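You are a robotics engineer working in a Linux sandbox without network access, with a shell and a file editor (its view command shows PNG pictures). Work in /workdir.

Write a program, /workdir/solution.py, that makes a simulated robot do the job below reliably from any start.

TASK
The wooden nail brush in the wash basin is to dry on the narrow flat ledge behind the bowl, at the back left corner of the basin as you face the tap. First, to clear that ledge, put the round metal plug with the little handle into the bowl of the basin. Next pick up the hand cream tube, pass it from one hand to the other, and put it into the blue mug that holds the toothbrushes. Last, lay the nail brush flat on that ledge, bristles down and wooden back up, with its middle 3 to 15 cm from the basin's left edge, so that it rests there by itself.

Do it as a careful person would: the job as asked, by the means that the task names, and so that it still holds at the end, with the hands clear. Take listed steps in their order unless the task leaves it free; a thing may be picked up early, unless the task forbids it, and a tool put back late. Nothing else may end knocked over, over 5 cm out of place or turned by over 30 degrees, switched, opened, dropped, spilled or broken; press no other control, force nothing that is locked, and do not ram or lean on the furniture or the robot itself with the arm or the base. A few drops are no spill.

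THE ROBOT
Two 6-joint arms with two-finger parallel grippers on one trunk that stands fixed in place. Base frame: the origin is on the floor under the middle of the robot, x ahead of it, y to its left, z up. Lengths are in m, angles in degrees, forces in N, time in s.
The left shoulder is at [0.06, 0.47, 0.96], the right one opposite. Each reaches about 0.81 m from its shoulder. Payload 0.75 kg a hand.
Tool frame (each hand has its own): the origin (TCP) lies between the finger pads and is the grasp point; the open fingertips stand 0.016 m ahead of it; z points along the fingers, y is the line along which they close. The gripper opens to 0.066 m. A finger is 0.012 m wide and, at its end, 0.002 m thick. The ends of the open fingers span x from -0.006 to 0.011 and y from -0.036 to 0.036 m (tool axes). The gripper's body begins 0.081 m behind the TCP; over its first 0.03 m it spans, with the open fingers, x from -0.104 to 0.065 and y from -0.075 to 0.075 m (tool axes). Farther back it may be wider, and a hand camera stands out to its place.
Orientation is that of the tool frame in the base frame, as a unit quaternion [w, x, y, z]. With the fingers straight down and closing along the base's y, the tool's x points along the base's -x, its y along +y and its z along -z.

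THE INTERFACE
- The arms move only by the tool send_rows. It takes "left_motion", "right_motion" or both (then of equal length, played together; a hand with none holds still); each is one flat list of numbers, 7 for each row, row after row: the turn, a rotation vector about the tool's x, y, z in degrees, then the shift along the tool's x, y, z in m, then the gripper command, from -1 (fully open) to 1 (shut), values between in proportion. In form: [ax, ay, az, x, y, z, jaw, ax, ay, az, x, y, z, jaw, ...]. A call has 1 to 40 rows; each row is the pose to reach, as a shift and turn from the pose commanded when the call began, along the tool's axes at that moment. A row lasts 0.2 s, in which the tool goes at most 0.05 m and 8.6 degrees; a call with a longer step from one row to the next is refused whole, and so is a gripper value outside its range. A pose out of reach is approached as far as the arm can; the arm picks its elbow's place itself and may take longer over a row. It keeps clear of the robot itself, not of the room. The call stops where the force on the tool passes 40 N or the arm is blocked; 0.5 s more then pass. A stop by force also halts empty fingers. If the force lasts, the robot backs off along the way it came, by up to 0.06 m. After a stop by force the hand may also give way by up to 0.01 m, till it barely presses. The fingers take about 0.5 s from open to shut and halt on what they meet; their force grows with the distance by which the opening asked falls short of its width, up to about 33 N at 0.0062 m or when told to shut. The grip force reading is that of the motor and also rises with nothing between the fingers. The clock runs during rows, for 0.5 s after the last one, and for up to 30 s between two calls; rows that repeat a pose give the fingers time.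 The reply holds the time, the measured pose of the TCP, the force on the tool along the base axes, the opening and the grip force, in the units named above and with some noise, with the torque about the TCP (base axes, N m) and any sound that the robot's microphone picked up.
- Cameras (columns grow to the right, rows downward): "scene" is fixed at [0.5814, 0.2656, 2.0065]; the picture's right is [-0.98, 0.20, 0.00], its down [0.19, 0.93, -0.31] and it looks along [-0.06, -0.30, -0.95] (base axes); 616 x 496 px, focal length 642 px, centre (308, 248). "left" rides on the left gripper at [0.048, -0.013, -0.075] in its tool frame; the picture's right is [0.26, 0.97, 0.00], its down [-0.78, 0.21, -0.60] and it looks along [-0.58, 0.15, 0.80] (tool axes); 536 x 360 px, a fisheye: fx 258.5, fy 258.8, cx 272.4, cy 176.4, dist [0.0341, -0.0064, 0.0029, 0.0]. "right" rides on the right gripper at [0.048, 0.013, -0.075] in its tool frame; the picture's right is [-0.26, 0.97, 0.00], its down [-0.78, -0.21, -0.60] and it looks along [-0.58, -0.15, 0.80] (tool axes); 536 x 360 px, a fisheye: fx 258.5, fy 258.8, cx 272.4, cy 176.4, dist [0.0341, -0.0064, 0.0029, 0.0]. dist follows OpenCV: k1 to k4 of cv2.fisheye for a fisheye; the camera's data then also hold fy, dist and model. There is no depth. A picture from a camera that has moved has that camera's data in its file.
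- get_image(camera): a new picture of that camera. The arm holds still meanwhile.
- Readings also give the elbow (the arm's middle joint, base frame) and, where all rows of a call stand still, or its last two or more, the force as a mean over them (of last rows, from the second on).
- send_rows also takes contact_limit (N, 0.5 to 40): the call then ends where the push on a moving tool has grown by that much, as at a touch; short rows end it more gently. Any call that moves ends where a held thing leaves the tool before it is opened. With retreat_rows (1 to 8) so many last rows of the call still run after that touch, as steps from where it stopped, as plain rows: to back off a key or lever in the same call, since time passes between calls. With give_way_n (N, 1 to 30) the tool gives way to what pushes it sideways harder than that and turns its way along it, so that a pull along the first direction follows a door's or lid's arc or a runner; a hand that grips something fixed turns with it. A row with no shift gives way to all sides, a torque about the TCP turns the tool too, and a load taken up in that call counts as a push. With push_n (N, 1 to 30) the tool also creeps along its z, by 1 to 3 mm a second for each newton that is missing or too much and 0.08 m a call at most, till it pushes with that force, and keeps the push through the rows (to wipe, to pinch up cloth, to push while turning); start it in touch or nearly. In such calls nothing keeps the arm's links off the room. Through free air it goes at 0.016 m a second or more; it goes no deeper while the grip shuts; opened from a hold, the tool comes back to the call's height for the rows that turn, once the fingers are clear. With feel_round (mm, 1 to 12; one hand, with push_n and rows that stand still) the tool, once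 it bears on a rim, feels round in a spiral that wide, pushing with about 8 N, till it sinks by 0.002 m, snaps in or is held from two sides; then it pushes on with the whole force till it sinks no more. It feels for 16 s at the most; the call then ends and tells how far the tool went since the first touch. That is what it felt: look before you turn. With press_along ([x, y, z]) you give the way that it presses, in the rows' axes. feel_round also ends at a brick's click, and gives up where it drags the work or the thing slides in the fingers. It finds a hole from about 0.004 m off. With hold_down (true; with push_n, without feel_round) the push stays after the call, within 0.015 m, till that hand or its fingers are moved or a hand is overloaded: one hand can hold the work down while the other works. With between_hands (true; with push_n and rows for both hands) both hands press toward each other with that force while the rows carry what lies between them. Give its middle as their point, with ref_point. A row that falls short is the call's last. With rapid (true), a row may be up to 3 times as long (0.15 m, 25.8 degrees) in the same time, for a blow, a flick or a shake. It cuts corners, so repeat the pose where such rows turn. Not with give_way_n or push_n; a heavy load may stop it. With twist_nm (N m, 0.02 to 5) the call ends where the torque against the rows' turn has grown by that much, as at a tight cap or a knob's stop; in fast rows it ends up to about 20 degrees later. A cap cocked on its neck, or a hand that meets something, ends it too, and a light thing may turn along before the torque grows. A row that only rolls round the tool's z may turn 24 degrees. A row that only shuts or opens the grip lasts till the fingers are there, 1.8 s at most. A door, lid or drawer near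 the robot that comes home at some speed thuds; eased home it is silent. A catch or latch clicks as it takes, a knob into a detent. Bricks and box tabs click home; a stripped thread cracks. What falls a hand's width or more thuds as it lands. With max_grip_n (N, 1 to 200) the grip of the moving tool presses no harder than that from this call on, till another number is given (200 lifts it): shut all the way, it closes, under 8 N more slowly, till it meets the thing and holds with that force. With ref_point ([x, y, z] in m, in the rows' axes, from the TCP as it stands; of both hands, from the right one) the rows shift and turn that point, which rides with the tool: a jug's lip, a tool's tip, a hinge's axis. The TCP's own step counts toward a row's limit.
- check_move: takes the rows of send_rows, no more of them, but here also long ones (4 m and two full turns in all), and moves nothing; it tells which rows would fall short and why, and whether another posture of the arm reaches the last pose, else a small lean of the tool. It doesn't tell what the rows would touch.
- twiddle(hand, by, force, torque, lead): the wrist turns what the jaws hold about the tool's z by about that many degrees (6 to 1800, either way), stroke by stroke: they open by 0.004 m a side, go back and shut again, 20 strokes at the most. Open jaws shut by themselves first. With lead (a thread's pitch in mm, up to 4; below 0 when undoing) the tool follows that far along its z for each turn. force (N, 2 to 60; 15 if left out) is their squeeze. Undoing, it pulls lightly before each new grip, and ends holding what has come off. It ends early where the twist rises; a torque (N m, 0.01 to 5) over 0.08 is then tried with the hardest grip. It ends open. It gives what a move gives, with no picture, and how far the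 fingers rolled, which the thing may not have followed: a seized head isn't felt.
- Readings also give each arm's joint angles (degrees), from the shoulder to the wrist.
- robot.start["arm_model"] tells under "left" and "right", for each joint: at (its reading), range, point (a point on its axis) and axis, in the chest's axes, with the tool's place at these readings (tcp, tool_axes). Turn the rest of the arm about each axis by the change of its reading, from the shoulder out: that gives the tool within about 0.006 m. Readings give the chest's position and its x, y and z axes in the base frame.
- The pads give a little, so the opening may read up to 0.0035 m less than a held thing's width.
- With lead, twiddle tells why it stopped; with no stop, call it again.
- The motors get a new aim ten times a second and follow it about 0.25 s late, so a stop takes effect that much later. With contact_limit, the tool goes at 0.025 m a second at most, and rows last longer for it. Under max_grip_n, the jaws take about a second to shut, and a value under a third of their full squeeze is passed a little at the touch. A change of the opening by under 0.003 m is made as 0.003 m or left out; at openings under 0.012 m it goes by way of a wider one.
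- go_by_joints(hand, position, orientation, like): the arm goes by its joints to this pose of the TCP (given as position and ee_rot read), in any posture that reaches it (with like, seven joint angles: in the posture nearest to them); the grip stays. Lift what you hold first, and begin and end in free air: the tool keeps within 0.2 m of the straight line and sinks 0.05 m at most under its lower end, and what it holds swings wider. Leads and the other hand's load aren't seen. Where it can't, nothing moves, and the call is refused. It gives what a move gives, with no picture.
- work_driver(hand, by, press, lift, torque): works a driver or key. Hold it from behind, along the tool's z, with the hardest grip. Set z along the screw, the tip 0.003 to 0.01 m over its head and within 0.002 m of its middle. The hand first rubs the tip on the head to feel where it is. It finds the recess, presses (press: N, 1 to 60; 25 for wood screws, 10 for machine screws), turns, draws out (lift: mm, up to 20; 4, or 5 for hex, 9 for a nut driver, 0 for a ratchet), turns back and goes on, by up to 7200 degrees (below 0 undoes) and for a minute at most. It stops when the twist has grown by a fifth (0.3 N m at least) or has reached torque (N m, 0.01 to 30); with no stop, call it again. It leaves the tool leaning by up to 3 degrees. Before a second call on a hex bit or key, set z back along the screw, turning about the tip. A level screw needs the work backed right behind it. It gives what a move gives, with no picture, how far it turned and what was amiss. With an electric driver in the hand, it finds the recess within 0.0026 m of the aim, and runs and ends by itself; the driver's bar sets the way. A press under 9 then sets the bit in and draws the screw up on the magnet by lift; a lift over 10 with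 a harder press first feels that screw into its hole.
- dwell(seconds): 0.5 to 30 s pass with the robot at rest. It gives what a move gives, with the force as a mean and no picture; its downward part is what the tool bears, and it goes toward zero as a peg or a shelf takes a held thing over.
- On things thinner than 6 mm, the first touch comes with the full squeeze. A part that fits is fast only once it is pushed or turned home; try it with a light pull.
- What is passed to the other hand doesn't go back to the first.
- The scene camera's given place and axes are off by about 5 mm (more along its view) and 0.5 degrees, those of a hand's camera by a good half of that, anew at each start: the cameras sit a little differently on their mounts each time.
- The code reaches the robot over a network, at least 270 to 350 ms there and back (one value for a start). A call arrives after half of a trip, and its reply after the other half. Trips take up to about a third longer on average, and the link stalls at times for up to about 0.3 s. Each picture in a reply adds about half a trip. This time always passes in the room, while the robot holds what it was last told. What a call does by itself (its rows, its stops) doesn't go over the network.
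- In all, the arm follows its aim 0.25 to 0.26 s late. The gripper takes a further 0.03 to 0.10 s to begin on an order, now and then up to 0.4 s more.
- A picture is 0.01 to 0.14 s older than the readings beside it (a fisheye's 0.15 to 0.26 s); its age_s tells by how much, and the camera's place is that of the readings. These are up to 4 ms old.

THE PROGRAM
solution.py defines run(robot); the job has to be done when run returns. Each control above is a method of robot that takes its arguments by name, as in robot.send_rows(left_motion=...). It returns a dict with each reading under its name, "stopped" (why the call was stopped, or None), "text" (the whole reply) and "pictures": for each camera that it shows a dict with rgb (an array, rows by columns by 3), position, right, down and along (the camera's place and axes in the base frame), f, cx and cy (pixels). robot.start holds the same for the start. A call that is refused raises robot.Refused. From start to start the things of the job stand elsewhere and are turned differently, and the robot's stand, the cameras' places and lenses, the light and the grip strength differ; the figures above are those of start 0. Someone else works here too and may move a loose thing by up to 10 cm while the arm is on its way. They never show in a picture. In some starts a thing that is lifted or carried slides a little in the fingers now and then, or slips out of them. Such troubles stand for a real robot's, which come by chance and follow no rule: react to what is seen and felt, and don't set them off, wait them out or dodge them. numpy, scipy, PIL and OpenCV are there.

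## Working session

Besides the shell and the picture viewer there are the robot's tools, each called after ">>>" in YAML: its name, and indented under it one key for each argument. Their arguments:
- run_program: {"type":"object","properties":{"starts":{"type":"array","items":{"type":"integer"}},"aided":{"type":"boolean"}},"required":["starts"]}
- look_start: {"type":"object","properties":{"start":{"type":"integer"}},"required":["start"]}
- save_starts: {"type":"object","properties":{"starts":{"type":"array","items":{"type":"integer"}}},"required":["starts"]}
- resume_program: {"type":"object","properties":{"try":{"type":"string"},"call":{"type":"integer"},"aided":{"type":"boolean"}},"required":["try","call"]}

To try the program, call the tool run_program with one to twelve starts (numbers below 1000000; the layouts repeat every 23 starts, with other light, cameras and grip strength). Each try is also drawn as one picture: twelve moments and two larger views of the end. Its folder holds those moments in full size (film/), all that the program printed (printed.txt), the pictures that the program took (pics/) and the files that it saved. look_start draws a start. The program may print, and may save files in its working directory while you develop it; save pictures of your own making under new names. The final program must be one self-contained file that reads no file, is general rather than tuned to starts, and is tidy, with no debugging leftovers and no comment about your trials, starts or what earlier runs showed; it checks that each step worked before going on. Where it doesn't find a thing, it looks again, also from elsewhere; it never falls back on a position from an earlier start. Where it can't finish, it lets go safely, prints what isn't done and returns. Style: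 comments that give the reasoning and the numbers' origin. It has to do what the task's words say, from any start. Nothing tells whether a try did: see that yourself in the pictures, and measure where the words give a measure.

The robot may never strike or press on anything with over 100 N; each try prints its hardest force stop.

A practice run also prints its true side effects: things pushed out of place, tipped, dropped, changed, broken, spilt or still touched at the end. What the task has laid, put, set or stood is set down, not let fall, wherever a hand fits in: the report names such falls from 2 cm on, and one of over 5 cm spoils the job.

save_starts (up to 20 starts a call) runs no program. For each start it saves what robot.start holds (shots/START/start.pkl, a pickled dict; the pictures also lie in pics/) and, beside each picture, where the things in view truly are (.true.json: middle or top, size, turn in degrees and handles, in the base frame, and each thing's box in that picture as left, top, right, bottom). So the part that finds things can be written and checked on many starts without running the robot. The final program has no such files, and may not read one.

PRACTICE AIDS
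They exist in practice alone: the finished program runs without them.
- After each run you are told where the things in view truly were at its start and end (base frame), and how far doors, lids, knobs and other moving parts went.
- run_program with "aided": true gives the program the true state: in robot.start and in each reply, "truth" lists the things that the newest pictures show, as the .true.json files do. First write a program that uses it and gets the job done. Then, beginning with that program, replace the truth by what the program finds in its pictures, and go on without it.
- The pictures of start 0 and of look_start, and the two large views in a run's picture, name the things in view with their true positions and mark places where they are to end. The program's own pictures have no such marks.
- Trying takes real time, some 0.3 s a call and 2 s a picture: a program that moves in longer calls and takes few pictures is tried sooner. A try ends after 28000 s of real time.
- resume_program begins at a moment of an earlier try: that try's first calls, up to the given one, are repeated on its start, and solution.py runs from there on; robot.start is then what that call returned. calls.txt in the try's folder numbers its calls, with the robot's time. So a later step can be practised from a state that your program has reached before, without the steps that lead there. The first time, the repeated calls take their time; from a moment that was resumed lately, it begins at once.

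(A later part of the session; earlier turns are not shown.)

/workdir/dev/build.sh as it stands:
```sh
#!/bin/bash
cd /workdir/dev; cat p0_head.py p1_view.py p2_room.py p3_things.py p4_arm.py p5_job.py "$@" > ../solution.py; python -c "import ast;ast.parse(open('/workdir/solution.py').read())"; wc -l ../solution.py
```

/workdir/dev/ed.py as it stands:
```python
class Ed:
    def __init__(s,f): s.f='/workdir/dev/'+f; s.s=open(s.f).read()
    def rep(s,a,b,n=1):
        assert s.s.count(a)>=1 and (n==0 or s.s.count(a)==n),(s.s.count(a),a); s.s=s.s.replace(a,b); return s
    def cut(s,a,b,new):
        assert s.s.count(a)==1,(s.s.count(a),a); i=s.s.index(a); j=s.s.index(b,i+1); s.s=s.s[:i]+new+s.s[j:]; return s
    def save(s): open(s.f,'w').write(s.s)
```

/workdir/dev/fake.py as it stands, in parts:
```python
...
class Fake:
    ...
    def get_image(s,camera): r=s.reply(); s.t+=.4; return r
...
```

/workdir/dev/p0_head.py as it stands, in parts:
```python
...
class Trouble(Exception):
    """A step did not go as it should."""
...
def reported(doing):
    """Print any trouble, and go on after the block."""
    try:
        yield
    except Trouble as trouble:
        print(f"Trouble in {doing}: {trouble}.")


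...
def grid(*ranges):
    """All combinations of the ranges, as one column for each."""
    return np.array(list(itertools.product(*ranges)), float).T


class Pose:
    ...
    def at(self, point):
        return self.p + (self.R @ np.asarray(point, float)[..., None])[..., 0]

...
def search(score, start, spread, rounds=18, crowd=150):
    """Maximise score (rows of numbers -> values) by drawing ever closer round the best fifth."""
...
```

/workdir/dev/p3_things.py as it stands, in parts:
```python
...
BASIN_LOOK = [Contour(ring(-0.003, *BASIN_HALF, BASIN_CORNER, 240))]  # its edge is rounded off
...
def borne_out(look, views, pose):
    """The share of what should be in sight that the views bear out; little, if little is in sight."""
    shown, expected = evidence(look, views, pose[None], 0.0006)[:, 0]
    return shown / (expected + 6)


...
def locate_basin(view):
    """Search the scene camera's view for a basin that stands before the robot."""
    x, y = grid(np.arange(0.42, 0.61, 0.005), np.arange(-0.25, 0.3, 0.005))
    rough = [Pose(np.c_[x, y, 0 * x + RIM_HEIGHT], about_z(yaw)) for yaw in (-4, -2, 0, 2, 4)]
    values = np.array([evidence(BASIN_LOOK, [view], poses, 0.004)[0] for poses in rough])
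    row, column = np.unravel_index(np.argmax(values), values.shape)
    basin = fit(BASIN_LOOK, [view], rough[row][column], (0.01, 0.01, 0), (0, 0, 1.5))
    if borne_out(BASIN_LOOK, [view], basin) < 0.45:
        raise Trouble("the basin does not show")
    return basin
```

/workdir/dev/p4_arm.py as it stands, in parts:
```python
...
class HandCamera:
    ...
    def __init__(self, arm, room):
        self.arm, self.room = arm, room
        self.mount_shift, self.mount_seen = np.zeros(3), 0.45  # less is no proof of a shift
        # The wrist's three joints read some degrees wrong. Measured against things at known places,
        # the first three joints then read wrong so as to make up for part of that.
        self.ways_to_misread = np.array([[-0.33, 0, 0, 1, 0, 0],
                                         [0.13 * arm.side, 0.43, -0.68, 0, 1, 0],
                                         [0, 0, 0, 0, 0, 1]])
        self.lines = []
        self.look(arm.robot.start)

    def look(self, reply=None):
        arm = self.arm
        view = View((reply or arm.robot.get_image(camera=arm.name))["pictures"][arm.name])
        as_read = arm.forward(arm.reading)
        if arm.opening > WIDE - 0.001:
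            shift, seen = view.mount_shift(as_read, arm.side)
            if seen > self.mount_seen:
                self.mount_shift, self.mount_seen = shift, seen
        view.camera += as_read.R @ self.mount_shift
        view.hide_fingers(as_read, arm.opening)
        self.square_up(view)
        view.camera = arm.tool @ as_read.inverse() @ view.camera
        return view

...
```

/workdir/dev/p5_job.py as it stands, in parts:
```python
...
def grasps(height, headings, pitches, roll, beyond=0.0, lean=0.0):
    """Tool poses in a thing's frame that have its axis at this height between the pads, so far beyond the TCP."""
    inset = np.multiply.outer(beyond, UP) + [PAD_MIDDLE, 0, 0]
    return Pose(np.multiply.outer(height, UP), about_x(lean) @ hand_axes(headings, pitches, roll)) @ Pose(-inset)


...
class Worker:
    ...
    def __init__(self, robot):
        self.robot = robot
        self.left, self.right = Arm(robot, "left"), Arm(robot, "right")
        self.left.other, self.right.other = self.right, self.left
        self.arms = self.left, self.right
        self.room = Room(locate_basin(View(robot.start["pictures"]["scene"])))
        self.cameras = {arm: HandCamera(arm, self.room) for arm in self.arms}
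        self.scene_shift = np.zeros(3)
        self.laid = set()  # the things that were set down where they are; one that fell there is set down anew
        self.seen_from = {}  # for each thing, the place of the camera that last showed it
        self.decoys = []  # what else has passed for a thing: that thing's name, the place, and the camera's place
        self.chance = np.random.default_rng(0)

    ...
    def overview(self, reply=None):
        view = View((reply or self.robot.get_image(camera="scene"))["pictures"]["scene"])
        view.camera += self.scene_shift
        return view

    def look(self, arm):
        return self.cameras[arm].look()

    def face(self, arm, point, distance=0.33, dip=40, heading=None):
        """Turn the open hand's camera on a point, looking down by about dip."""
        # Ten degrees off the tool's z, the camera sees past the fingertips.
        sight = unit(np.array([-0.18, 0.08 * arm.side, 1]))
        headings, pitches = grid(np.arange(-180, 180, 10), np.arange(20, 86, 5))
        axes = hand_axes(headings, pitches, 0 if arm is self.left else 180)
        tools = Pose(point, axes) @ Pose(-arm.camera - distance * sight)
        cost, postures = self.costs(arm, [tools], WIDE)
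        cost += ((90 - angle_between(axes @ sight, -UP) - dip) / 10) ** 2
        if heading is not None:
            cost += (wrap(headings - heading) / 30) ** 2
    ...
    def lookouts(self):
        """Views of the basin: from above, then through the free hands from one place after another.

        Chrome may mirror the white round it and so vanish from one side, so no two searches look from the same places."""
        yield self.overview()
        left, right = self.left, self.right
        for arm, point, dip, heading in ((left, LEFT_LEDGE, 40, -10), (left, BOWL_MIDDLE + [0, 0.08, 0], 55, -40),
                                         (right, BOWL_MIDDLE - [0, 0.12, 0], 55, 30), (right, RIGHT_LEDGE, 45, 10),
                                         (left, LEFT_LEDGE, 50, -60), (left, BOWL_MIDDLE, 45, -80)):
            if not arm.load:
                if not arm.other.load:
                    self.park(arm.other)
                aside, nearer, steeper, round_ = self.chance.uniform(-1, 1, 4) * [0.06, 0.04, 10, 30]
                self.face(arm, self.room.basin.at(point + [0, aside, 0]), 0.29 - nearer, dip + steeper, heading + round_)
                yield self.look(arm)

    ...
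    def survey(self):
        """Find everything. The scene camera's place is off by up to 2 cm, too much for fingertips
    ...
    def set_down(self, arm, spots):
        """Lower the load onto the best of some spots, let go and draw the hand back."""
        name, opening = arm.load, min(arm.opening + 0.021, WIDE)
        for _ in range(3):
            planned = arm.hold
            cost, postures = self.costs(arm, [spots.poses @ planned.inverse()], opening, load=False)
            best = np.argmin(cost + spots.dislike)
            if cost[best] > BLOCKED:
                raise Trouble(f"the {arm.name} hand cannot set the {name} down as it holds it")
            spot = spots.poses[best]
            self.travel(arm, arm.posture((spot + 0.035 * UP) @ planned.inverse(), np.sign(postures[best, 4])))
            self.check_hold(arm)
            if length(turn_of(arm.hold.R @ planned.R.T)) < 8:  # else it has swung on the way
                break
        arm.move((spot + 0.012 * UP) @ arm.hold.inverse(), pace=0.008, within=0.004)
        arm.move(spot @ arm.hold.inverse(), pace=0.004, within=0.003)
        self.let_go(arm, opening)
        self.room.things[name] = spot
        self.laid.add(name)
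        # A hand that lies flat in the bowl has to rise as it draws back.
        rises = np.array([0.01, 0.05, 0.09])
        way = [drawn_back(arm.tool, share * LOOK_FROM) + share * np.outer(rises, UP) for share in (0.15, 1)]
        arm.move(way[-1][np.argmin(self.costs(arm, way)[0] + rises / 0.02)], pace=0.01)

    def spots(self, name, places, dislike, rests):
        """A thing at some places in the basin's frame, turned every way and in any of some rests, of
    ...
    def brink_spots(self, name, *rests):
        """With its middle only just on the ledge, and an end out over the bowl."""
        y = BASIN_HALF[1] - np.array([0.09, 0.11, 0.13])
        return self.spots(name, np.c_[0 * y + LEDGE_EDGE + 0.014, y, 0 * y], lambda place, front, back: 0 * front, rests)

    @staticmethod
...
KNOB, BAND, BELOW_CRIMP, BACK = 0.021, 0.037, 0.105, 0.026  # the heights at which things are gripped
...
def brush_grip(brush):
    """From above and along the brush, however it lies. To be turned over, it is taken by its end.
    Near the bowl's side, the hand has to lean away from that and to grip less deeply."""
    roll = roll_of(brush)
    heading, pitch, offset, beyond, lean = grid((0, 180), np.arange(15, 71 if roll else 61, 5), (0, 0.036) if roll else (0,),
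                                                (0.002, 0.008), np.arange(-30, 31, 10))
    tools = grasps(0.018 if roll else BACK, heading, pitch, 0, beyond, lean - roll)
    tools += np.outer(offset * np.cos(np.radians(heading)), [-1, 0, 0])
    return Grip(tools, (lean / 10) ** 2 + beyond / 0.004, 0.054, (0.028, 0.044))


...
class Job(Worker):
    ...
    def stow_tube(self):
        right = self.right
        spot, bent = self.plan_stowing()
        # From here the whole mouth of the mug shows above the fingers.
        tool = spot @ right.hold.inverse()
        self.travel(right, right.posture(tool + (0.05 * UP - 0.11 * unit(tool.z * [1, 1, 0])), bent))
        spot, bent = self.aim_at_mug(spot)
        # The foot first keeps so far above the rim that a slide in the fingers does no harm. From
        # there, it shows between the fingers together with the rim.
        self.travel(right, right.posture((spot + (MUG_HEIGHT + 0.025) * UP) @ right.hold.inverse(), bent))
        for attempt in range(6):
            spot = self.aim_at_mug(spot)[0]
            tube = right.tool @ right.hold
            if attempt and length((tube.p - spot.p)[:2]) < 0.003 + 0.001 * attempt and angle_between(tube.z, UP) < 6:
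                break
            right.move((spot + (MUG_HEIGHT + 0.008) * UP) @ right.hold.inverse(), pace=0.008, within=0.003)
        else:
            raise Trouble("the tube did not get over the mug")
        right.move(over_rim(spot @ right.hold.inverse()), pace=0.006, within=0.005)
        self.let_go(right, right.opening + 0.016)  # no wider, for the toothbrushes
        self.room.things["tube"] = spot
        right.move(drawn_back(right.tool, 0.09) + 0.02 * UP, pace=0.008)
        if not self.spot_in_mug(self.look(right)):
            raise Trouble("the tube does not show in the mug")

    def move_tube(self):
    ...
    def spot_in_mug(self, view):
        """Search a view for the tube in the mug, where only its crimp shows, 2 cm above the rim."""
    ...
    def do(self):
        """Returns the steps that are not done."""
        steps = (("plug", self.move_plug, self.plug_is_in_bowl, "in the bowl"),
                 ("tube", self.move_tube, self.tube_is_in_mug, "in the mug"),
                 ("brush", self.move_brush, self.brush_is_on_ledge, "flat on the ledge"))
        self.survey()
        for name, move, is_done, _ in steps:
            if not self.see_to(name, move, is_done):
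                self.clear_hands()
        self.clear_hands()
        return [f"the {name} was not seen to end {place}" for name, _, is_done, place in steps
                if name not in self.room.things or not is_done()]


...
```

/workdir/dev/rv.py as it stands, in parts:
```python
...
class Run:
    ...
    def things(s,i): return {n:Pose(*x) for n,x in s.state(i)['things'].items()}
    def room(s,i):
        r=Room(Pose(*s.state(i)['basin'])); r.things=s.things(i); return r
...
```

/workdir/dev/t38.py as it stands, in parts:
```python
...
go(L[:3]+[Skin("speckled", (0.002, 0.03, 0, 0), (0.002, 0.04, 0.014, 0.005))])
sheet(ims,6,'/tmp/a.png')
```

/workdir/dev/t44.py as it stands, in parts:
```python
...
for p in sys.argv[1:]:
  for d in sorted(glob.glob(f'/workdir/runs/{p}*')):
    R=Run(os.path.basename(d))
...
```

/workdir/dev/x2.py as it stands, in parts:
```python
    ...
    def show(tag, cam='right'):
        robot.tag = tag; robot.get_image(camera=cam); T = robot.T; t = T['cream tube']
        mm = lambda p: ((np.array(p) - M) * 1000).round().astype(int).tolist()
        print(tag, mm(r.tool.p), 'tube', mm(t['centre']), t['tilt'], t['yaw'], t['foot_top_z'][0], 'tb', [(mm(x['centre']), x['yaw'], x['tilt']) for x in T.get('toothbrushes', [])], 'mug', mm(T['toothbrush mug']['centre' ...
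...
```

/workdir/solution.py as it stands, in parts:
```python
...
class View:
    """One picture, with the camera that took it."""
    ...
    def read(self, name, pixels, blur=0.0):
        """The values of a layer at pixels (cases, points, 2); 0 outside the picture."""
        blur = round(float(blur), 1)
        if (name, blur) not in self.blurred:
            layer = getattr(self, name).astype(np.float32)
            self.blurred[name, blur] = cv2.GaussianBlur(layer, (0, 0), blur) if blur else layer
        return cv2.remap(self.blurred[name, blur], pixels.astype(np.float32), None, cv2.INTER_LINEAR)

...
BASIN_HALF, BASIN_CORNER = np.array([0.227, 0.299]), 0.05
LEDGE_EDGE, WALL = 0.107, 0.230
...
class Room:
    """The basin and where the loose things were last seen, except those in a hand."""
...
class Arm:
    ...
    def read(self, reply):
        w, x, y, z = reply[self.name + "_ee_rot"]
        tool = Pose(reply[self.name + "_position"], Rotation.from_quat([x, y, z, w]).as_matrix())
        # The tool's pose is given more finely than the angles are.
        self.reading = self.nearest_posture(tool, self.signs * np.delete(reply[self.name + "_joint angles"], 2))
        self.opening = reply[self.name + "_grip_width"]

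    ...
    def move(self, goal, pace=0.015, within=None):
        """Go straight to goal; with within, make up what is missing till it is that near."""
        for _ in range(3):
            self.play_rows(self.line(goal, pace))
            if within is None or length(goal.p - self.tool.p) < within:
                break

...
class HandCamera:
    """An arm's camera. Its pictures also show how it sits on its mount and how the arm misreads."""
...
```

```bash
cd /workdir/dev; export OMP_NUM_THREADS=1 OPENBLAS_NUM_THREADS=1; cat > _e.py <<'E'
from ed import Ed
e=Ed('p0_head.py')
e.s='''"""Put the plug into the bowl, pass the tube from hand to hand into the mug, and lay the brush on the ledge.

Things are found by fitting simple models of their edges and colours to the pictures. The arms read
their own joints some degrees wrong, so every grasp is led by the hand's camera, step by step. Each
pose is the least awkward of many, judged by the joints' ranges and by a rough model of the room that
hangs on the basin. Whatever goes wrong raises Trouble; the step then begins anew from what is seen.
"""
'''+e.s
e.save()
e=Ed('p3_things.py')
e.rep('''    """Search the scene camera's view for a basin that stands before the robot."""''','''    """Search the scene camera's view for a basin that stands before the robot; None if it does not show."""''')
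e.rep('''    if borne_out(BASIN_LOOK, [view], basin) < 0.45:
        raise Trouble("the basin does not show")
    return basin''','''    return basin if borne_out(BASIN_LOOK, [view], basin) > 0.45 else None''')
e.save()
e=Ed('p5_job.py')
e.rep('''        self.room = Room(locate_basin(View(robot.start["pictures"]["scene"])))
        self.cameras = {arm: HandCamera(arm, self.room) for arm in self.arms}
        self.scene_shift = np.zeros(3)
''','''        self.scene_shift = np.zeros(3)  # how far the scene camera sits off its given place
        self.cameras = {arm: HandCamera(arm) for arm in self.arms}
''') if False else None
e.rep('''        self.room = Room(locate_basin(View(robot.start["pictures"]["scene"])))
        self.cameras = {arm: HandCamera(arm, self.room) for arm in self.arms}
        self.scene_shift = np.zeros(3)
''','''        self.scene_shift = np.zeros(3)  # how far the scene camera sits off its given place
        self.room = Room(self.find_basin())
        self.cameras = {arm: HandCamera(arm, self.room) for arm in self.arms}
''')
e.rep('''    def look(self, arm):
        return self.cameras[arm].look()
''','''    def look(self, arm):
        return self.cameras[arm].look()

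    def find_basin(self):
        """The right hand starts high over the basin's front, and moves aside if it hides too much of it."""
        for reply in (self.robot.start, None, None):
            if reply is None:
                self.right.move(self.right.tool + [0, -0.1, 0])
            basin = locate_basin(self.overview(reply))
            if basin is not None:
                return basin
        raise Trouble("the basin does not show")
''')
e.rep('''        Chrome may mirror the white round it and so vanish from one side, so no two searches look from the same places."""''','''        Chrome can mirror the white round it and vanish from one side, so the places vary at each search."""''')
e.rep('''                aside, nearer, steeper, round_ = self.chance.uniform(-1, 1, 4) * [0.06, 0.04, 10, 30]
                self.face(arm, self.room.basin.at(point + [0, aside, 0]), 0.29 - nearer, dip + steeper, heading + round_)
''','''                aside, *stance = self.chance.uniform(-1, 1, 4) * [0.06, 0.04, 10, 30] + [0, 0.29, dip, heading]
                self.face(arm, self.room.basin.at(point + [0, aside, 0]), *stance)
''')
e.rep('''        y = BASIN_HALF[1] - np.array([0.09, 0.11, 0.13])
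        return self.spots(name, np.c_[0 * y + LEDGE_EDGE + 0.014, y, 0 * y], lambda place, front, back: 0 * front, rests)
''','''        places = np.array([[LEDGE_EDGE + 0.015, BASIN_HALF[1] - inset, 0] for inset in (0.09, 0.11, 0.13)])
        return self.spots(name, places, lambda place, front, back: 0 * front, rests)
''')
e.rep('''    heading, pitch, offset, beyond, lean = grid((0, 180), np.arange(15, 71 if roll else 61, 5), (0, 0.036) if roll else (0,),
                                                (0.002, 0.008), np.arange(-30, 31, 10))
    tools = grasps(0.018 if roll else BACK, heading, pitch, 0, beyond, lean - roll)
''','''    height, pitches, offsets = (0.018, range(15, 71, 5), (0, 0.036)) if roll else (BACK, range(15, 61, 5), (0,))
    heading, pitch, offset, beyond, lean = grid((0, 180), pitches, offsets, (0.002, 0.008), range(-30, 31, 10))
    tools = grasps(height, heading, pitch, 0, beyond, lean - roll)
''')
e.rep('''        if not self.spot_in_mug(self.look(right)):
            raise Trouble''','''        if not self.spot_in_mug(self.look(right)):
            del self.room.things["tube"]
            raise Trouble''')
e.rep('''        self.survey()
        for name, move''','''        for _ in range(3):
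            with reported("looking round"):
                self.survey()
                break
        for name, move''')
e.save()
E
python _e.py; ./build.sh;  awk 'length>120{print FILENAME": "FNR": "length}' p[0-5]_*.py
cat > unused.py <<'E'
import ast,re,collections
s=open('/workdir/solution.py').read(); t=ast.parse(s)
defs=set()
for n in ast.walk(t):
    if isinstance(n,(ast.FunctionDef,ast.ClassDef)): defs.add(n.name)
    if isinstance(n,ast.Name) and isinstance(n.ctx,ast.Store): defs.add(n.id)
    if isinstance(n,ast.Attribute) and isinstance(n.ctx,ast.Store): defs.add(n.attr)
    if isinstance(n,ast.alias): defs.add(n.asname or n.name)
use=collections.Counter()
for n in ast.walk(t):
    if isinstance(n,ast.Name) and isinstance(n.ctx,ast.Load): use[n.id]+=1
    if isinstance(n,ast.Attribute) and isinstance(n.ctx,ast.Load): use[n.attr]+=1
    if isinstance(n,ast.Constant) and isinstance(n.value,str): use[n.value]+=1
print('unused',[d for d in defs if not use[d] and not d.startswith('__')])
for f in ast.walk(t):
    if isinstance(f,ast.FunctionDef):
        st={n.id for n in ast.walk(f) if isinstance(n,ast.Name) and isinstance(n.ctx,ast.Store)}|{a.arg for a in f.args.args}
        ld={n.id for n in ast.walk(f) if isinstance(n,ast.Name) and isinstance(n.ctx,ast.Load)}
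        if st-ld-{'_','self'}: print(f.name,st-ld-{'_','self'})
E
python unused.py; cat t40.py | head -30
```

```text
1860 ../solution.py
unused ['_']
evidence {'row'}
"""plan test: recoveries from random fallen poses. t40.py KIND N [seed]"""
from rv import *
R=Run('016_start1')
class Done(Exception): pass
class Dry(Job):
    def __init__(s,by):
        A=R.arms(3); s.left,s.right=A['left'],A['right']; s.arms=s.left,s.right; s.room=Room(Pose([.515,by,.812])); s.laid=set(); s.passed=False; s.out=[]
        s.room.things={'soap':Pose([.688,by+.088,.812]),'mug':Pose([.686,by-.215,.812])}
        for a in s.arms:
            a.misreading=np.zeros(6); a.move=lambda goal,*x,a=a,**k: setattr(a,'reading',a.nearest_posture(goal,a.reading)); a.grip=lambda o,a=a: setattr(a,'opening',o)
            Worker.park(s,a)
    def travel(s,arm,q): arm.reading=q
    def check_hold(s,arm): pass
    def watch(s,arm,name): return s.room.things[name]
    def clear(s,a,name): B=a.balls(a.angles,load=False); return (s.room.distance(B.places,but=name)-B.radii).min()*1000
    def take(s,arm,name,watch,choose,opening,widths):
        tool=choose(None); c,q=s.costs(arm,[tool[None]],opening); arm.reading=q[0]; arm.opening=opening
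        s.out.append(f'{arm.name[0]}+{name[0]} p{angle_between(tool.z,-UP):.0f} c{c[0]:.0f} g{s.clear(arm,name):.0f}'); s.worst=max(s.worst,c[0])
        arm.load,arm.hold=name,tool.inverse()@s.room.things.pop(name); arm.opening={'plug':.016 if widths[0]<.02 else .047,'tube':.029 if widths[0]>.01 else .0105,'brush':.035}[name]
    def let_go(s,arm,opening):
        t=arm.tool@arm.hold; name=arm.load; arm.load=None; arm.opening=opening; c=s.costs(arm,[arm.tool[None]],opening)[0][0]; s.worst=max(s.worst,c)
        s.out.append(f'-t{angle_between(t.z,UP):.0f} p{angle_between(arm.tool.z,-UP):.0f} c{c:.0f} g{s.clear(arm,name):.0f}'); s.last=t
    def rule_out(s,name): pass
    def seek(s,name):
        t=s.last; tilt=angle_between(t.z,UP); rest=RESTS['brush'][2 if tilt>100 else 0]
        s.room.things[name]=Pose([*t.at(.017*UP)[:2],.706 if t.p[2]<.79 else .812],about_z(heading_of(t.x)))@rest
    def pass_tube(s): t,g=s.plan_meeting(72); a=s.left.balls(s.left.posture(t@s.left.hold.inverse(),1),load=False); b=s.right.balls(s.right.posture(t@g,1),.044); s.out.append('meet tilt%.0f gap%.0f'%(angle_between(t.z,UP),1000*(b.distance(a.places)-a.radii).min())); raise Done
    def stow_tube(s): s.out.append('mug%.0f'%s.mug_costs(s.right.hold)[0].min()); raise Done
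if __name__=='__main__':
  kind=sys.argv[1]; rng=np.random.default_rng(int(sys.argv[3]) if len(sys.argv)>3 else 0); bad=0
```

```bash
cd /workdir/dev; export OMP_NUM_THREADS=1 OPENBLAS_NUM_THREADS=1; cat > _e.py <<'E'
from ed import Ed
e=Ed('p4_arm.py')
e.rep('self.look(arm.robot.start)','self.look()').rep('''    def look(self, reply=None):
        arm = self.arm
        view = View((reply or arm.robot.get_image(camera=arm.name))["pictures"][arm.name])''','''    def look(self):
        arm = self.arm
        view = View(arm.robot.get_image(camera=arm.name)["pictures"][arm.name])''').save()
E
python _e.py; ./build.sh; python unused.py; mkdir -p bak8; cp p[0-5]_*.py bak8/
```

```text
1860 ../solution.py
unused ['_']
evidence {'row'}
```

>>> run_program:
  starts: [40,41,42,43,44,45]

```text
start 40: the program ran to its end; ended at 251 s after 95 calls; force stops 0; side effects: none; picture: runs/025_start40/film.png
truly, at the start (base frame, m): plug middle [0.682, 0.198, 0.824], turned -90.0 degrees; wash basin top [0.467, -0.057, 0.706], turned -90.0 degrees; cream tube middle [0.677, 0.132, 0.874], turned 67.0 degrees; toothbrush mug middle [0.686, -0.272, 0.865], turned -90.0 degrees; nail brush middle [0.46, 0.03, 0.723], turned -90.0 degrees; basin ledge top [0.682, 0.153, 0.812], turned -90.0 degrees; basin tap middle [0.663, -0.057, 0.925], turned to -0.0 degrees (shut 0.0, open 28.0); sea breeze hand soap pump middle [0.682, 0.031, 0.974], slid to -0.0 (shut 0.0, open 0.012)
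truly, at the end (base frame, m): plug middle [0.416, -0.056, 0.718], turned -173.0 degrees; wash basin top [0.467, -0.057, 0.706], turned -90.0 degrees; cream tube middle [0.677, -0.26, 0.879], turned 157.0 degrees; toothbrush mug middle [0.685, -0.274, 0.865], turned -88.0 degrees; nail brush middle [0.674, 0.147, 0.829], turned -30.0 degrees; basin ledge top [0.682, 0.153, 0.812], turned -90.0 degrees; hand towel loop middle [0.703, 0.326, 1.033], turned -90.0 degrees; toothbrush middle [0.678, -0.295, 0.906], turned -85.0 degrees; extractor fan switch middle [0.729, 0.403, 1.14], turned to -0.0 degrees (shut 0.0, open 7.0); toothbrush middle [0.694, -0.29, 0.901], turned -95.0 degrees; basin tap middle [0.663, -0.057, 0.925], turned to -0.0 degrees (shut 0.0, open 28.0); hand towel middle [0.695, 0.326, 0.754], its own corners [[0.699, 0.326, 1.007], [0.739, 0.268, 0.745], [0.677, 0.355, 0.55], [0.739, 0.335, 0.66]], 10% lying open
truly, parts that move: basin tap turns from 0 (shut) to 28 (open) degrees: -0 at the start, -0 to -0 on the way, -0 at the end; sea breeze hand soap pump slides from 0 (shut) to 12 (open) mm: -0 at the start, -0 to -0 on the way, -0 at the end; extractor fan switch turns from 0 (shut) to 7 (open) degrees: -0 at the start, -0 to -0 on the way, -0 at the end; basin light switch turns from 0 (shut) to 7 (open) degrees: 7 at the start, 7 to 7 on the way, 7 at the end
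The job is done.

start 41: the program ran to its end; ended at 269 s after 106 calls; force stops 0; side effects: none; picture: runs/025_start41/film.png
truly, at the start (base frame, m): plug middle [0.633, 0.211, 0.824], turned 111.0 degrees; wash basin top [0.467, -0.057, 0.706], turned -90.0 degrees; cream tube middle [0.677, 0.12, 0.874], turned 24.0 degrees; toothbrush mug middle [0.686, -0.272, 0.865], turned -90.0 degrees; nail brush middle [0.46, 0.03, 0.723], turned -90.0 degrees; basin ledge top [0.682, 0.153, 0.812], turned -90.0 degrees; basin tap middle [0.663, -0.057, 0.925], turned to -0.0 degrees (shut 0.0, open 28.0)
truly, at the end (base frame, m): plug middle [0.532, 0.083, 0.718], turned 112.0 degrees; wash basin top [0.467, -0.057, 0.706], turned -90.0 degrees; cream tube middle [0.676, -0.261, 0.879], turned 157.0 degrees; toothbrush mug middle [0.683, -0.276, 0.865], turned -85.0 degrees; nail brush middle [0.68, 0.144, 0.829], turned -24.0 degrees; basin ledge top [0.682, 0.153, 0.812], turned -90.0 degrees; hand towel loop middle [0.703, 0.326, 1.033], turned -90.0 degrees; toothbrush middle [0.672, -0.296, 0.905], turned -81.0 degrees; extractor fan switch middle [0.729, 0.403, 1.14], turned to -0.0 degrees (shut 0.0, open 7.0); basin light switch middle [0.729, 0.474, 1.14], turned to 7.0 degrees (shut 0.0, open 7.0); toothbrush middle [0.691, -0.291, 0.9], turned -99.0 degrees; pendant light switch middle [0.729, 0.545, 1.14], turned to 7.0 degrees (shut 0.0, open 7.0); basin tap middle [0.663, -0.057, 0.925], turned to -0.0 degrees (shut 0.0, open 28.0); hand towel middle [0.695, 0.327, 0.754], its own corners [[0.699, 0.326, 1.007], [0.739, 0.268, 0.745], [0.677, 0.355, 0.55], [0.739, 0.335, 0.66]], 10% lying open
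truly, parts that move: basin tap turns from 0 (shut) to 28 (open) degrees: -0 at the start, -0 to -0 on the way, -0 at the end; sea breeze hand soap pump slides from 0 (shut) to 12 (open) mm: -0 at the start, -0 to -0 on the way, -0 at the end; extractor fan switch turns from 0 (shut) to 7 (open) degrees: -0 at the start, -0 to -0 on the way, -0 at the end; basin light switch turns from 0 (shut) to 7 (open) degrees: 7 at the start, 7 to 7 on the way, 7 at the end; pendant light switch turns from 0 (shut) to 7 (open) degrees: 7 at the start, 7 to 7 on the way, 7 at the end
Trouble in moving the plug: the plug slipped out of the left hand.
The job is done.

start 42: the program ran to its end; ended at 347 s after 122 calls; force stops 0; side effects: none; picture: runs/025_start42/film.png
truly, at the start (base frame, m): plug middle [0.639, 0.189, 0.824], turned 97.0 degrees; wash basin top [0.467, -0.057, 0.706], turned -90.0 degrees; cream tube middle [0.709, 0.131, 0.874], turned -18.0 degrees; toothbrush mug middle [0.686, -0.272, 0.865], turned -90.0 degrees; nail brush middle [0.46, 0.03, 0.723], turned -90.0 degrees; basin ledge top [0.682, 0.153, 0.812], turned -90.0 degrees; basin tap middle [0.663, -0.057, 0.925], turned to -0.0 degrees (shut 0.0, open 28.0); sea breeze hand soap pump middle [0.682, 0.031, 0.974], slid to -0.0 (shut 0.0, open 0.012)
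truly, at the end (base frame, m): plug middle [0.526, 0.083, 0.718], turned 87.0 degrees; wash basin top [0.467, -0.057, 0.706], turned -90.0 degrees; cream tube middle [0.685, -0.256, 0.879], turned 149.0 degrees; toothbrush mug middle [0.684, -0.273, 0.865], turned -94.0 degrees; nail brush middle [0.669, 0.15, 0.829], turned 170.0 degrees; basin ledge top [0.682, 0.153, 0.812], turned -90.0 degrees; hand towel loop middle [0.703, 0.326, 1.033], turned -90.0 degrees; toothbrush middle [0.675, -0.292, 0.904], turned -79.0 degrees; toothbrush middle [0.693, -0.293, 0.905], turned -93.0 degrees; basin tap middle [0.663, -0.057, 0.925], turned to -0.0 degrees (shut 0.0, open 28.0); hand towel middle [0.695, 0.326, 0.754], its own corners [[0.699, 0.326, 1.007], [0.739, 0.268, 0.745], [0.677, 0.355, 0.55], [0.739, 0.335, 0.66]], 10% lying open
truly, parts that move: basin tap turns from 0 (shut) to 28 (open) degrees: -0 at the start, -0 to -0 on the way, -0 at the end; sea breeze hand soap pump slides from 0 (shut) to 12 (open) mm: -0 at the start, -0 to -0 on the way, -0 at the end; basin light switch turns from 0 (shut) to 7 (open) degrees: 7 at the start, 7 to 7 on the way, 7 at the end; pendant light switch turns from 0 (shut) to 7 (open) degrees: 7 at the start, 7 to 7 on the way, 7 at the end
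Trouble in moving the brush: the left hand cannot set the brush down as it holds it.
Trouble in moving the brush: the left hand cannot set the brush down as it holds it.
The job is done.

start 43: the program ran to its end; ended at 237 s after 96 calls; force stops 0; side effects: none; picture: runs/025_start43/film.png
truly, at the start (base frame, m): plug middle [0.678, 0.309, 0.824], turned 142.0 degrees; wash basin top [0.467, 0.043, 0.706], turned -90.0 degrees; cream tube middle [0.708, 0.215, 0.874], turned 178.0 degrees; toothbrush mug middle [0.686, -0.172, 0.865], turned -90.0 degrees; nail brush middle [0.46, 0.13, 0.723], turned -90.0 degrees; basin ledge top [0.682, 0.253, 0.812], turned -90.0 degrees; basin tap middle [0.663, 0.043, 0.925], turned to -0.0 degrees (shut 0.0, open 28.0)
truly, at the end (base frame, m): plug middle [0.425, 0.006, 0.718], turned 55.0 degrees; wash basin top [0.467, 0.043, 0.706], turned -90.0 degrees; cream tube middle [0.682, -0.155, 0.878], turned -20.0 degrees; toothbrush mug middle [0.686, -0.172, 0.865], turned -90.0 degrees; nail brush middle [0.679, 0.247, 0.829], turned -31.0 degrees; basin ledge top [0.682, 0.253, 0.812], turned -90.0 degrees; hand towel loop middle [0.703, 0.426, 1.033], turned -90.0 degrees; extractor fan switch middle [0.729, 0.503, 1.14], turned to -0.0 degrees (shut 0.0, open 7.0); toothbrush middle [0.679, -0.192, 0.905], turned -92.0 degrees; toothbrush middle [0.696, -0.19, 0.903], turned -100.0 degrees; hand towel middle [0.695, 0.426, 0.754], its own corners [[0.699, 0.426, 1.007], [0.739, 0.368, 0.745], [0.677, 0.455, 0.55], [0.739, 0.435, 0.66]], 10% lying open; sea breeze hand soap pump middle [0.682, 0.131, 0.974], slid to -0.0 (shut 0.0, open 0.012)
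truly, parts that move: basin tap turns from 0 (shut) to 28 (open) degrees: -0 at the start, -0 to -0 on the way, -0 at the end; sea breeze hand soap pump slides from 0 (shut) to 12 (open) mm: -0 at the start, -0 to -0 on the way, -0 at the end; extractor fan switch turns from 0 (shut) to 7 (open) degrees: -0 at the start, -0 to -0 on the way, -0 at the end; basin light switch turns from 0 (shut) to 7 (open) degrees: 7 at the start, 7 to 7 on the way, 7 at the end; pendant light switch turns from 0 (shut) to 7 (open) degrees: 7 at the start, 7 to 7 on the way, 7 at the end
The job is done.

start 44: the program ran to its end; ended at 262 s after 97 calls; force stops 0; side effects: none; picture: runs/025_start44/film.png
truly, at the start (base frame, m): plug middle [0.698, 0.2, 0.824], turned -26.0 degrees; wash basin top [0.467, -0.057, 0.706], turned -90.0 degrees; cream tube middle [0.661, 0.109, 0.874], turned 60.0 degrees; toothbrush mug middle [0.686, -0.272, 0.865], turned -90.0 degrees; nail brush middle [0.46, 0.03, 0.723], turned -90.0 degrees; basin ledge top [0.682, 0.153, 0.812], turned -90.0 degrees; basin tap middle [0.663, -0.057, 0.925], turned to -0.0 degrees (shut 0.0, open 28.0)
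truly, at the end (base frame, m): plug middle [0.453, -0.097, 0.718], turned -99.0 degrees; wash basin top [0.467, -0.057, 0.706], turned -90.0 degrees; cream tube middle [0.68, -0.259, 0.878], turned -26.0 degrees; toothbrush mug middle [0.684, -0.276, 0.865], turned -88.0 degrees; nail brush middle [0.68, 0.152, 0.829], turned -30.0 degrees; basin ledge top [0.682, 0.153, 0.812], turned -90.0 degrees; hand towel loop middle [0.703, 0.326, 1.033], turned -90.0 degrees; toothbrush middle [0.678, -0.296, 0.903], turned -64.0 degrees; toothbrush middle [0.697, -0.293, 0.905], turned -77.0 degrees; basin tap middle [0.663, -0.057, 0.925], turned to -0.0 degrees (shut 0.0, open 28.0); hand towel middle [0.695, 0.326, 0.754], its own corners [[0.699, 0.326, 1.007], [0.739, 0.268, 0.745], [0.677, 0.355, 0.55], [0.739, 0.335, 0.66]], 10% lying open
truly, parts that move: basin tap turns from 0 (shut) to 28 (open) degrees: -0 at the start, -0 to -0 on the way, -0 at the end; sea breeze hand soap pump slides from 0 (shut) to 12 (open) mm: -0 at the start, -0 to -0 on the way, -0 at the end; extractor fan switch turns from 0 (shut) to 7 (open) degrees: -0 at the start, -0 to -0 on the way, -0 at the end; basin light switch turns from 0 (shut) to 7 (open) degrees: 7 at the start, 7 to 7 on the way, 7 at the end
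The job is done.

start 45: the program ran to its end; ended at 299 s after 111 calls; force stops 0; side effects: none; picture: runs/025_start45/film.png
truly, at the start (base frame, m): plug middle [0.673, 0.2, 0.824], turned -81.0 degrees; wash basin top [0.467, -0.057, 0.706], turned -90.0 degrees; cream tube middle [0.654, 0.136, 0.874], turned 18.0 degrees; toothbrush mug middle [0.686, -0.272, 0.865], turned -90.0 degrees; nail brush middle [0.46, 0.03, 0.723], turned -90.0 degrees; basin ledge top [0.682, 0.153, 0.812], turned -90.0 degrees; basin tap middle [0.663, -0.057, 0.925], turned to -0.0 degrees (shut 0.0, open 28.0); sea breeze hand soap pump middle [0.682, 0.031, 0.974], slid to -0.0 (shut 0.0, open 0.012)
truly, at the end (base frame, m): plug middle [0.438, -0.07, 0.718], turned -165.0 degrees; wash basin top [0.467, -0.057, 0.706], turned -90.0 degrees; cream tube middle [0.679, -0.258, 0.879], turned 153.0 degrees; toothbrush mug middle [0.686, -0.272, 0.865], turned -90.0 degrees; nail brush middle [0.681, 0.151, 0.829], turned -21.0 degrees; basin ledge top [0.682, 0.153, 0.812], turned -90.0 degrees; hand towel loop middle [0.703, 0.326, 1.033], turned -90.0 degrees; toothbrush middle [0.677, -0.292, 0.905], turned -87.0 degrees; toothbrush middle [0.695, -0.286, 0.9], turned -99.0 degrees; basin tap middle [0.663, -0.057, 0.925], turned to -0.0 degrees (shut 0.0, open 28.0); hand towel middle [0.695, 0.326, 0.754], its own corners [[0.699, 0.326, 1.007], [0.739, 0.268, 0.745], [0.677, 0.355, 0.55], [0.739, 0.335, 0.66]], 10% lying open
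truly, parts that move: basin tap turns from 0 (shut) to 28 (open) degrees: -0 at the start, -0 to -0 on the way, -0 at the end; sea breeze hand soap pump slides from 0 (shut) to 12 (open) mm: -0 at the start, -0 to -0 on the way, -0 at the end; pendant light switch turns from 0 (shut) to 7 (open) degrees: 7 at the start, 7 to 7 on the way, 7 at the end; extractor fan switch turns from 0 (shut) to 7 (open) degrees: -0 at the start, -0 to -0 on the way, -0 at the end
Trouble in moving the plug: the tube had to be put aside first.
The job is done.
```

```bash
cd /workdir/dev; ls ../runs/025_start42/film ../runs/025_start42/pics | tr '\n' ' '; cat > ends.py <<'E'
"""ends.py PREFIX : last scene frame and the left hand's last picture of each run"""
import glob,sys,cv2,numpy as np
from PIL import Image
from common import grid as sheet
ims=[]
for d in sorted(x for p in sys.argv[1:] for x in glob.glob(f'/workdir/runs/{p}*')):
    f=np.array(Image.open(d+'/film.png').convert('RGB'))[600:1000,71:569]
    l=np.array(Image.open(sorted(glob.glob(d+'/pics/*left.png'))[-1]).convert('RGB'))[20:260,148:388]
    f=cv2.resize(f,(400,321)); l=cv2.resize(l,(240,321*240//321)); l=np.vstack([l,np.zeros((81,240,3),np.uint8)])
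    im=np.hstack([f,l]); cv2.putText(im,d.split('/')[-1],(410,300),0,0.7,(255,255,0),2); ims.append(im)
sheet(ims,2,'/tmp/a.png')
E
python ends.py 025; cut -c1-110 ../runs/025_start42/calls.txt | tail -48
```

```text
../runs/025_start42/film: 00_0s.png 01_38s.png 02_57s.png 03_74s.png 04_98s.png 05_122s.png 06_148s.png 07_186s.png 08_226s.png 09_252s.png 10_304s.png 11_347s.png  ../runs/025_start42/pics: 000_left.json 000_left.png 000_right.json 000_right.png 000_scene.json 000_scene.png 001_left.json 001_left.png 002_right.json 002_right.png 007_left.json 007_left.png 010_left.json 010_left.png 012_left.json 012_left.png 015_left.json 015_left.png 017_left.json 017_left.png 021_left.json 021_left.png 024_left.json 024_left.png 030_left.json 030_left.png 033_left.json 033_left.png 035_left.json 035_left.png 038_left.json 038_left.png 040_left.json 040_left.png 049_right.json 049_right.png 052_right.json 052_right.png 054_right.json 054_right.png 056_right.json 056_right.png 059_right.json 059_right.png 065_right.json 065_right.png 069_left.json 069_left.png 075_right.json 075_right.png 077_right.json 077_right.png 079_right.json 079_right.png 084_right.json 084_right.png 092_left.json 092_left.png 095_left.json 095_left.png 098_left.json 098_left.png 102_left.json 102_left.png 107_left.json 107_left.png 109_left.json 109_left.png 112_left.json 112_left.png 114_left.json 114_left.png 117_left.json 117_left.png 123_left.json 123_left.png 128_scene.json 128_scene.png 130_left.json 130_left.png 132_left.json 132_left.png 135_left.json 135_left.png 137_left.json 137_left.png 140_left.json 140_left.png 143_left.json 143_left.png 148_left.json 148_left.png 75 218.8 s send_rows
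76 219.1 s get_image
77 221.3 s send_rows
78 226.2 s send_rows
79 226.6 s get_image
80 229.0 s send_rows
81 238.2 s send_rows
82 244.1 s send_rows
83 244.4 s get_image
84 248.0 s send_rows
85 248.3 s get_image
86 251.6 s send_rows
87 251.9 s get_image
88 255.1 s send_rows
89 255.5 s get_image
90 258.4 s send_rows
91 260.2 s send_rows
92 260.5 s get_image
93 262.9 s send_rows
94 264.4 s send_rows
95 273.9 s send_rows
96 276.2 s send_rows
97 276.5 s get_image
98 279.1 s send_rows
99 280.8 s send_rows
100 283.5 s send_rows
101 286.9 s send_rows
102 287.2 s get_image
103 297.5 s send_rows
104 297.9 s get_image
105 301.4 s send_rows
106 301.7 s get_image
107 304.2 s send_rows
108 304.5 s get_image
109 307.8 s send_rows
110 308.1 s get_image
111 311.1 s send_rows
112 312.9 s send_rows
113 313.3 s get_image
114 323.1 s send_rows
115 323.4 s get_image
116 326.0 s send_rows
117 327.7 s send_rows
118 330.5 s send_rows
119 334.0 s send_rows
120 334.3 s get_image
121 344.2 s send_rows
122 346.6 s send_rows
```

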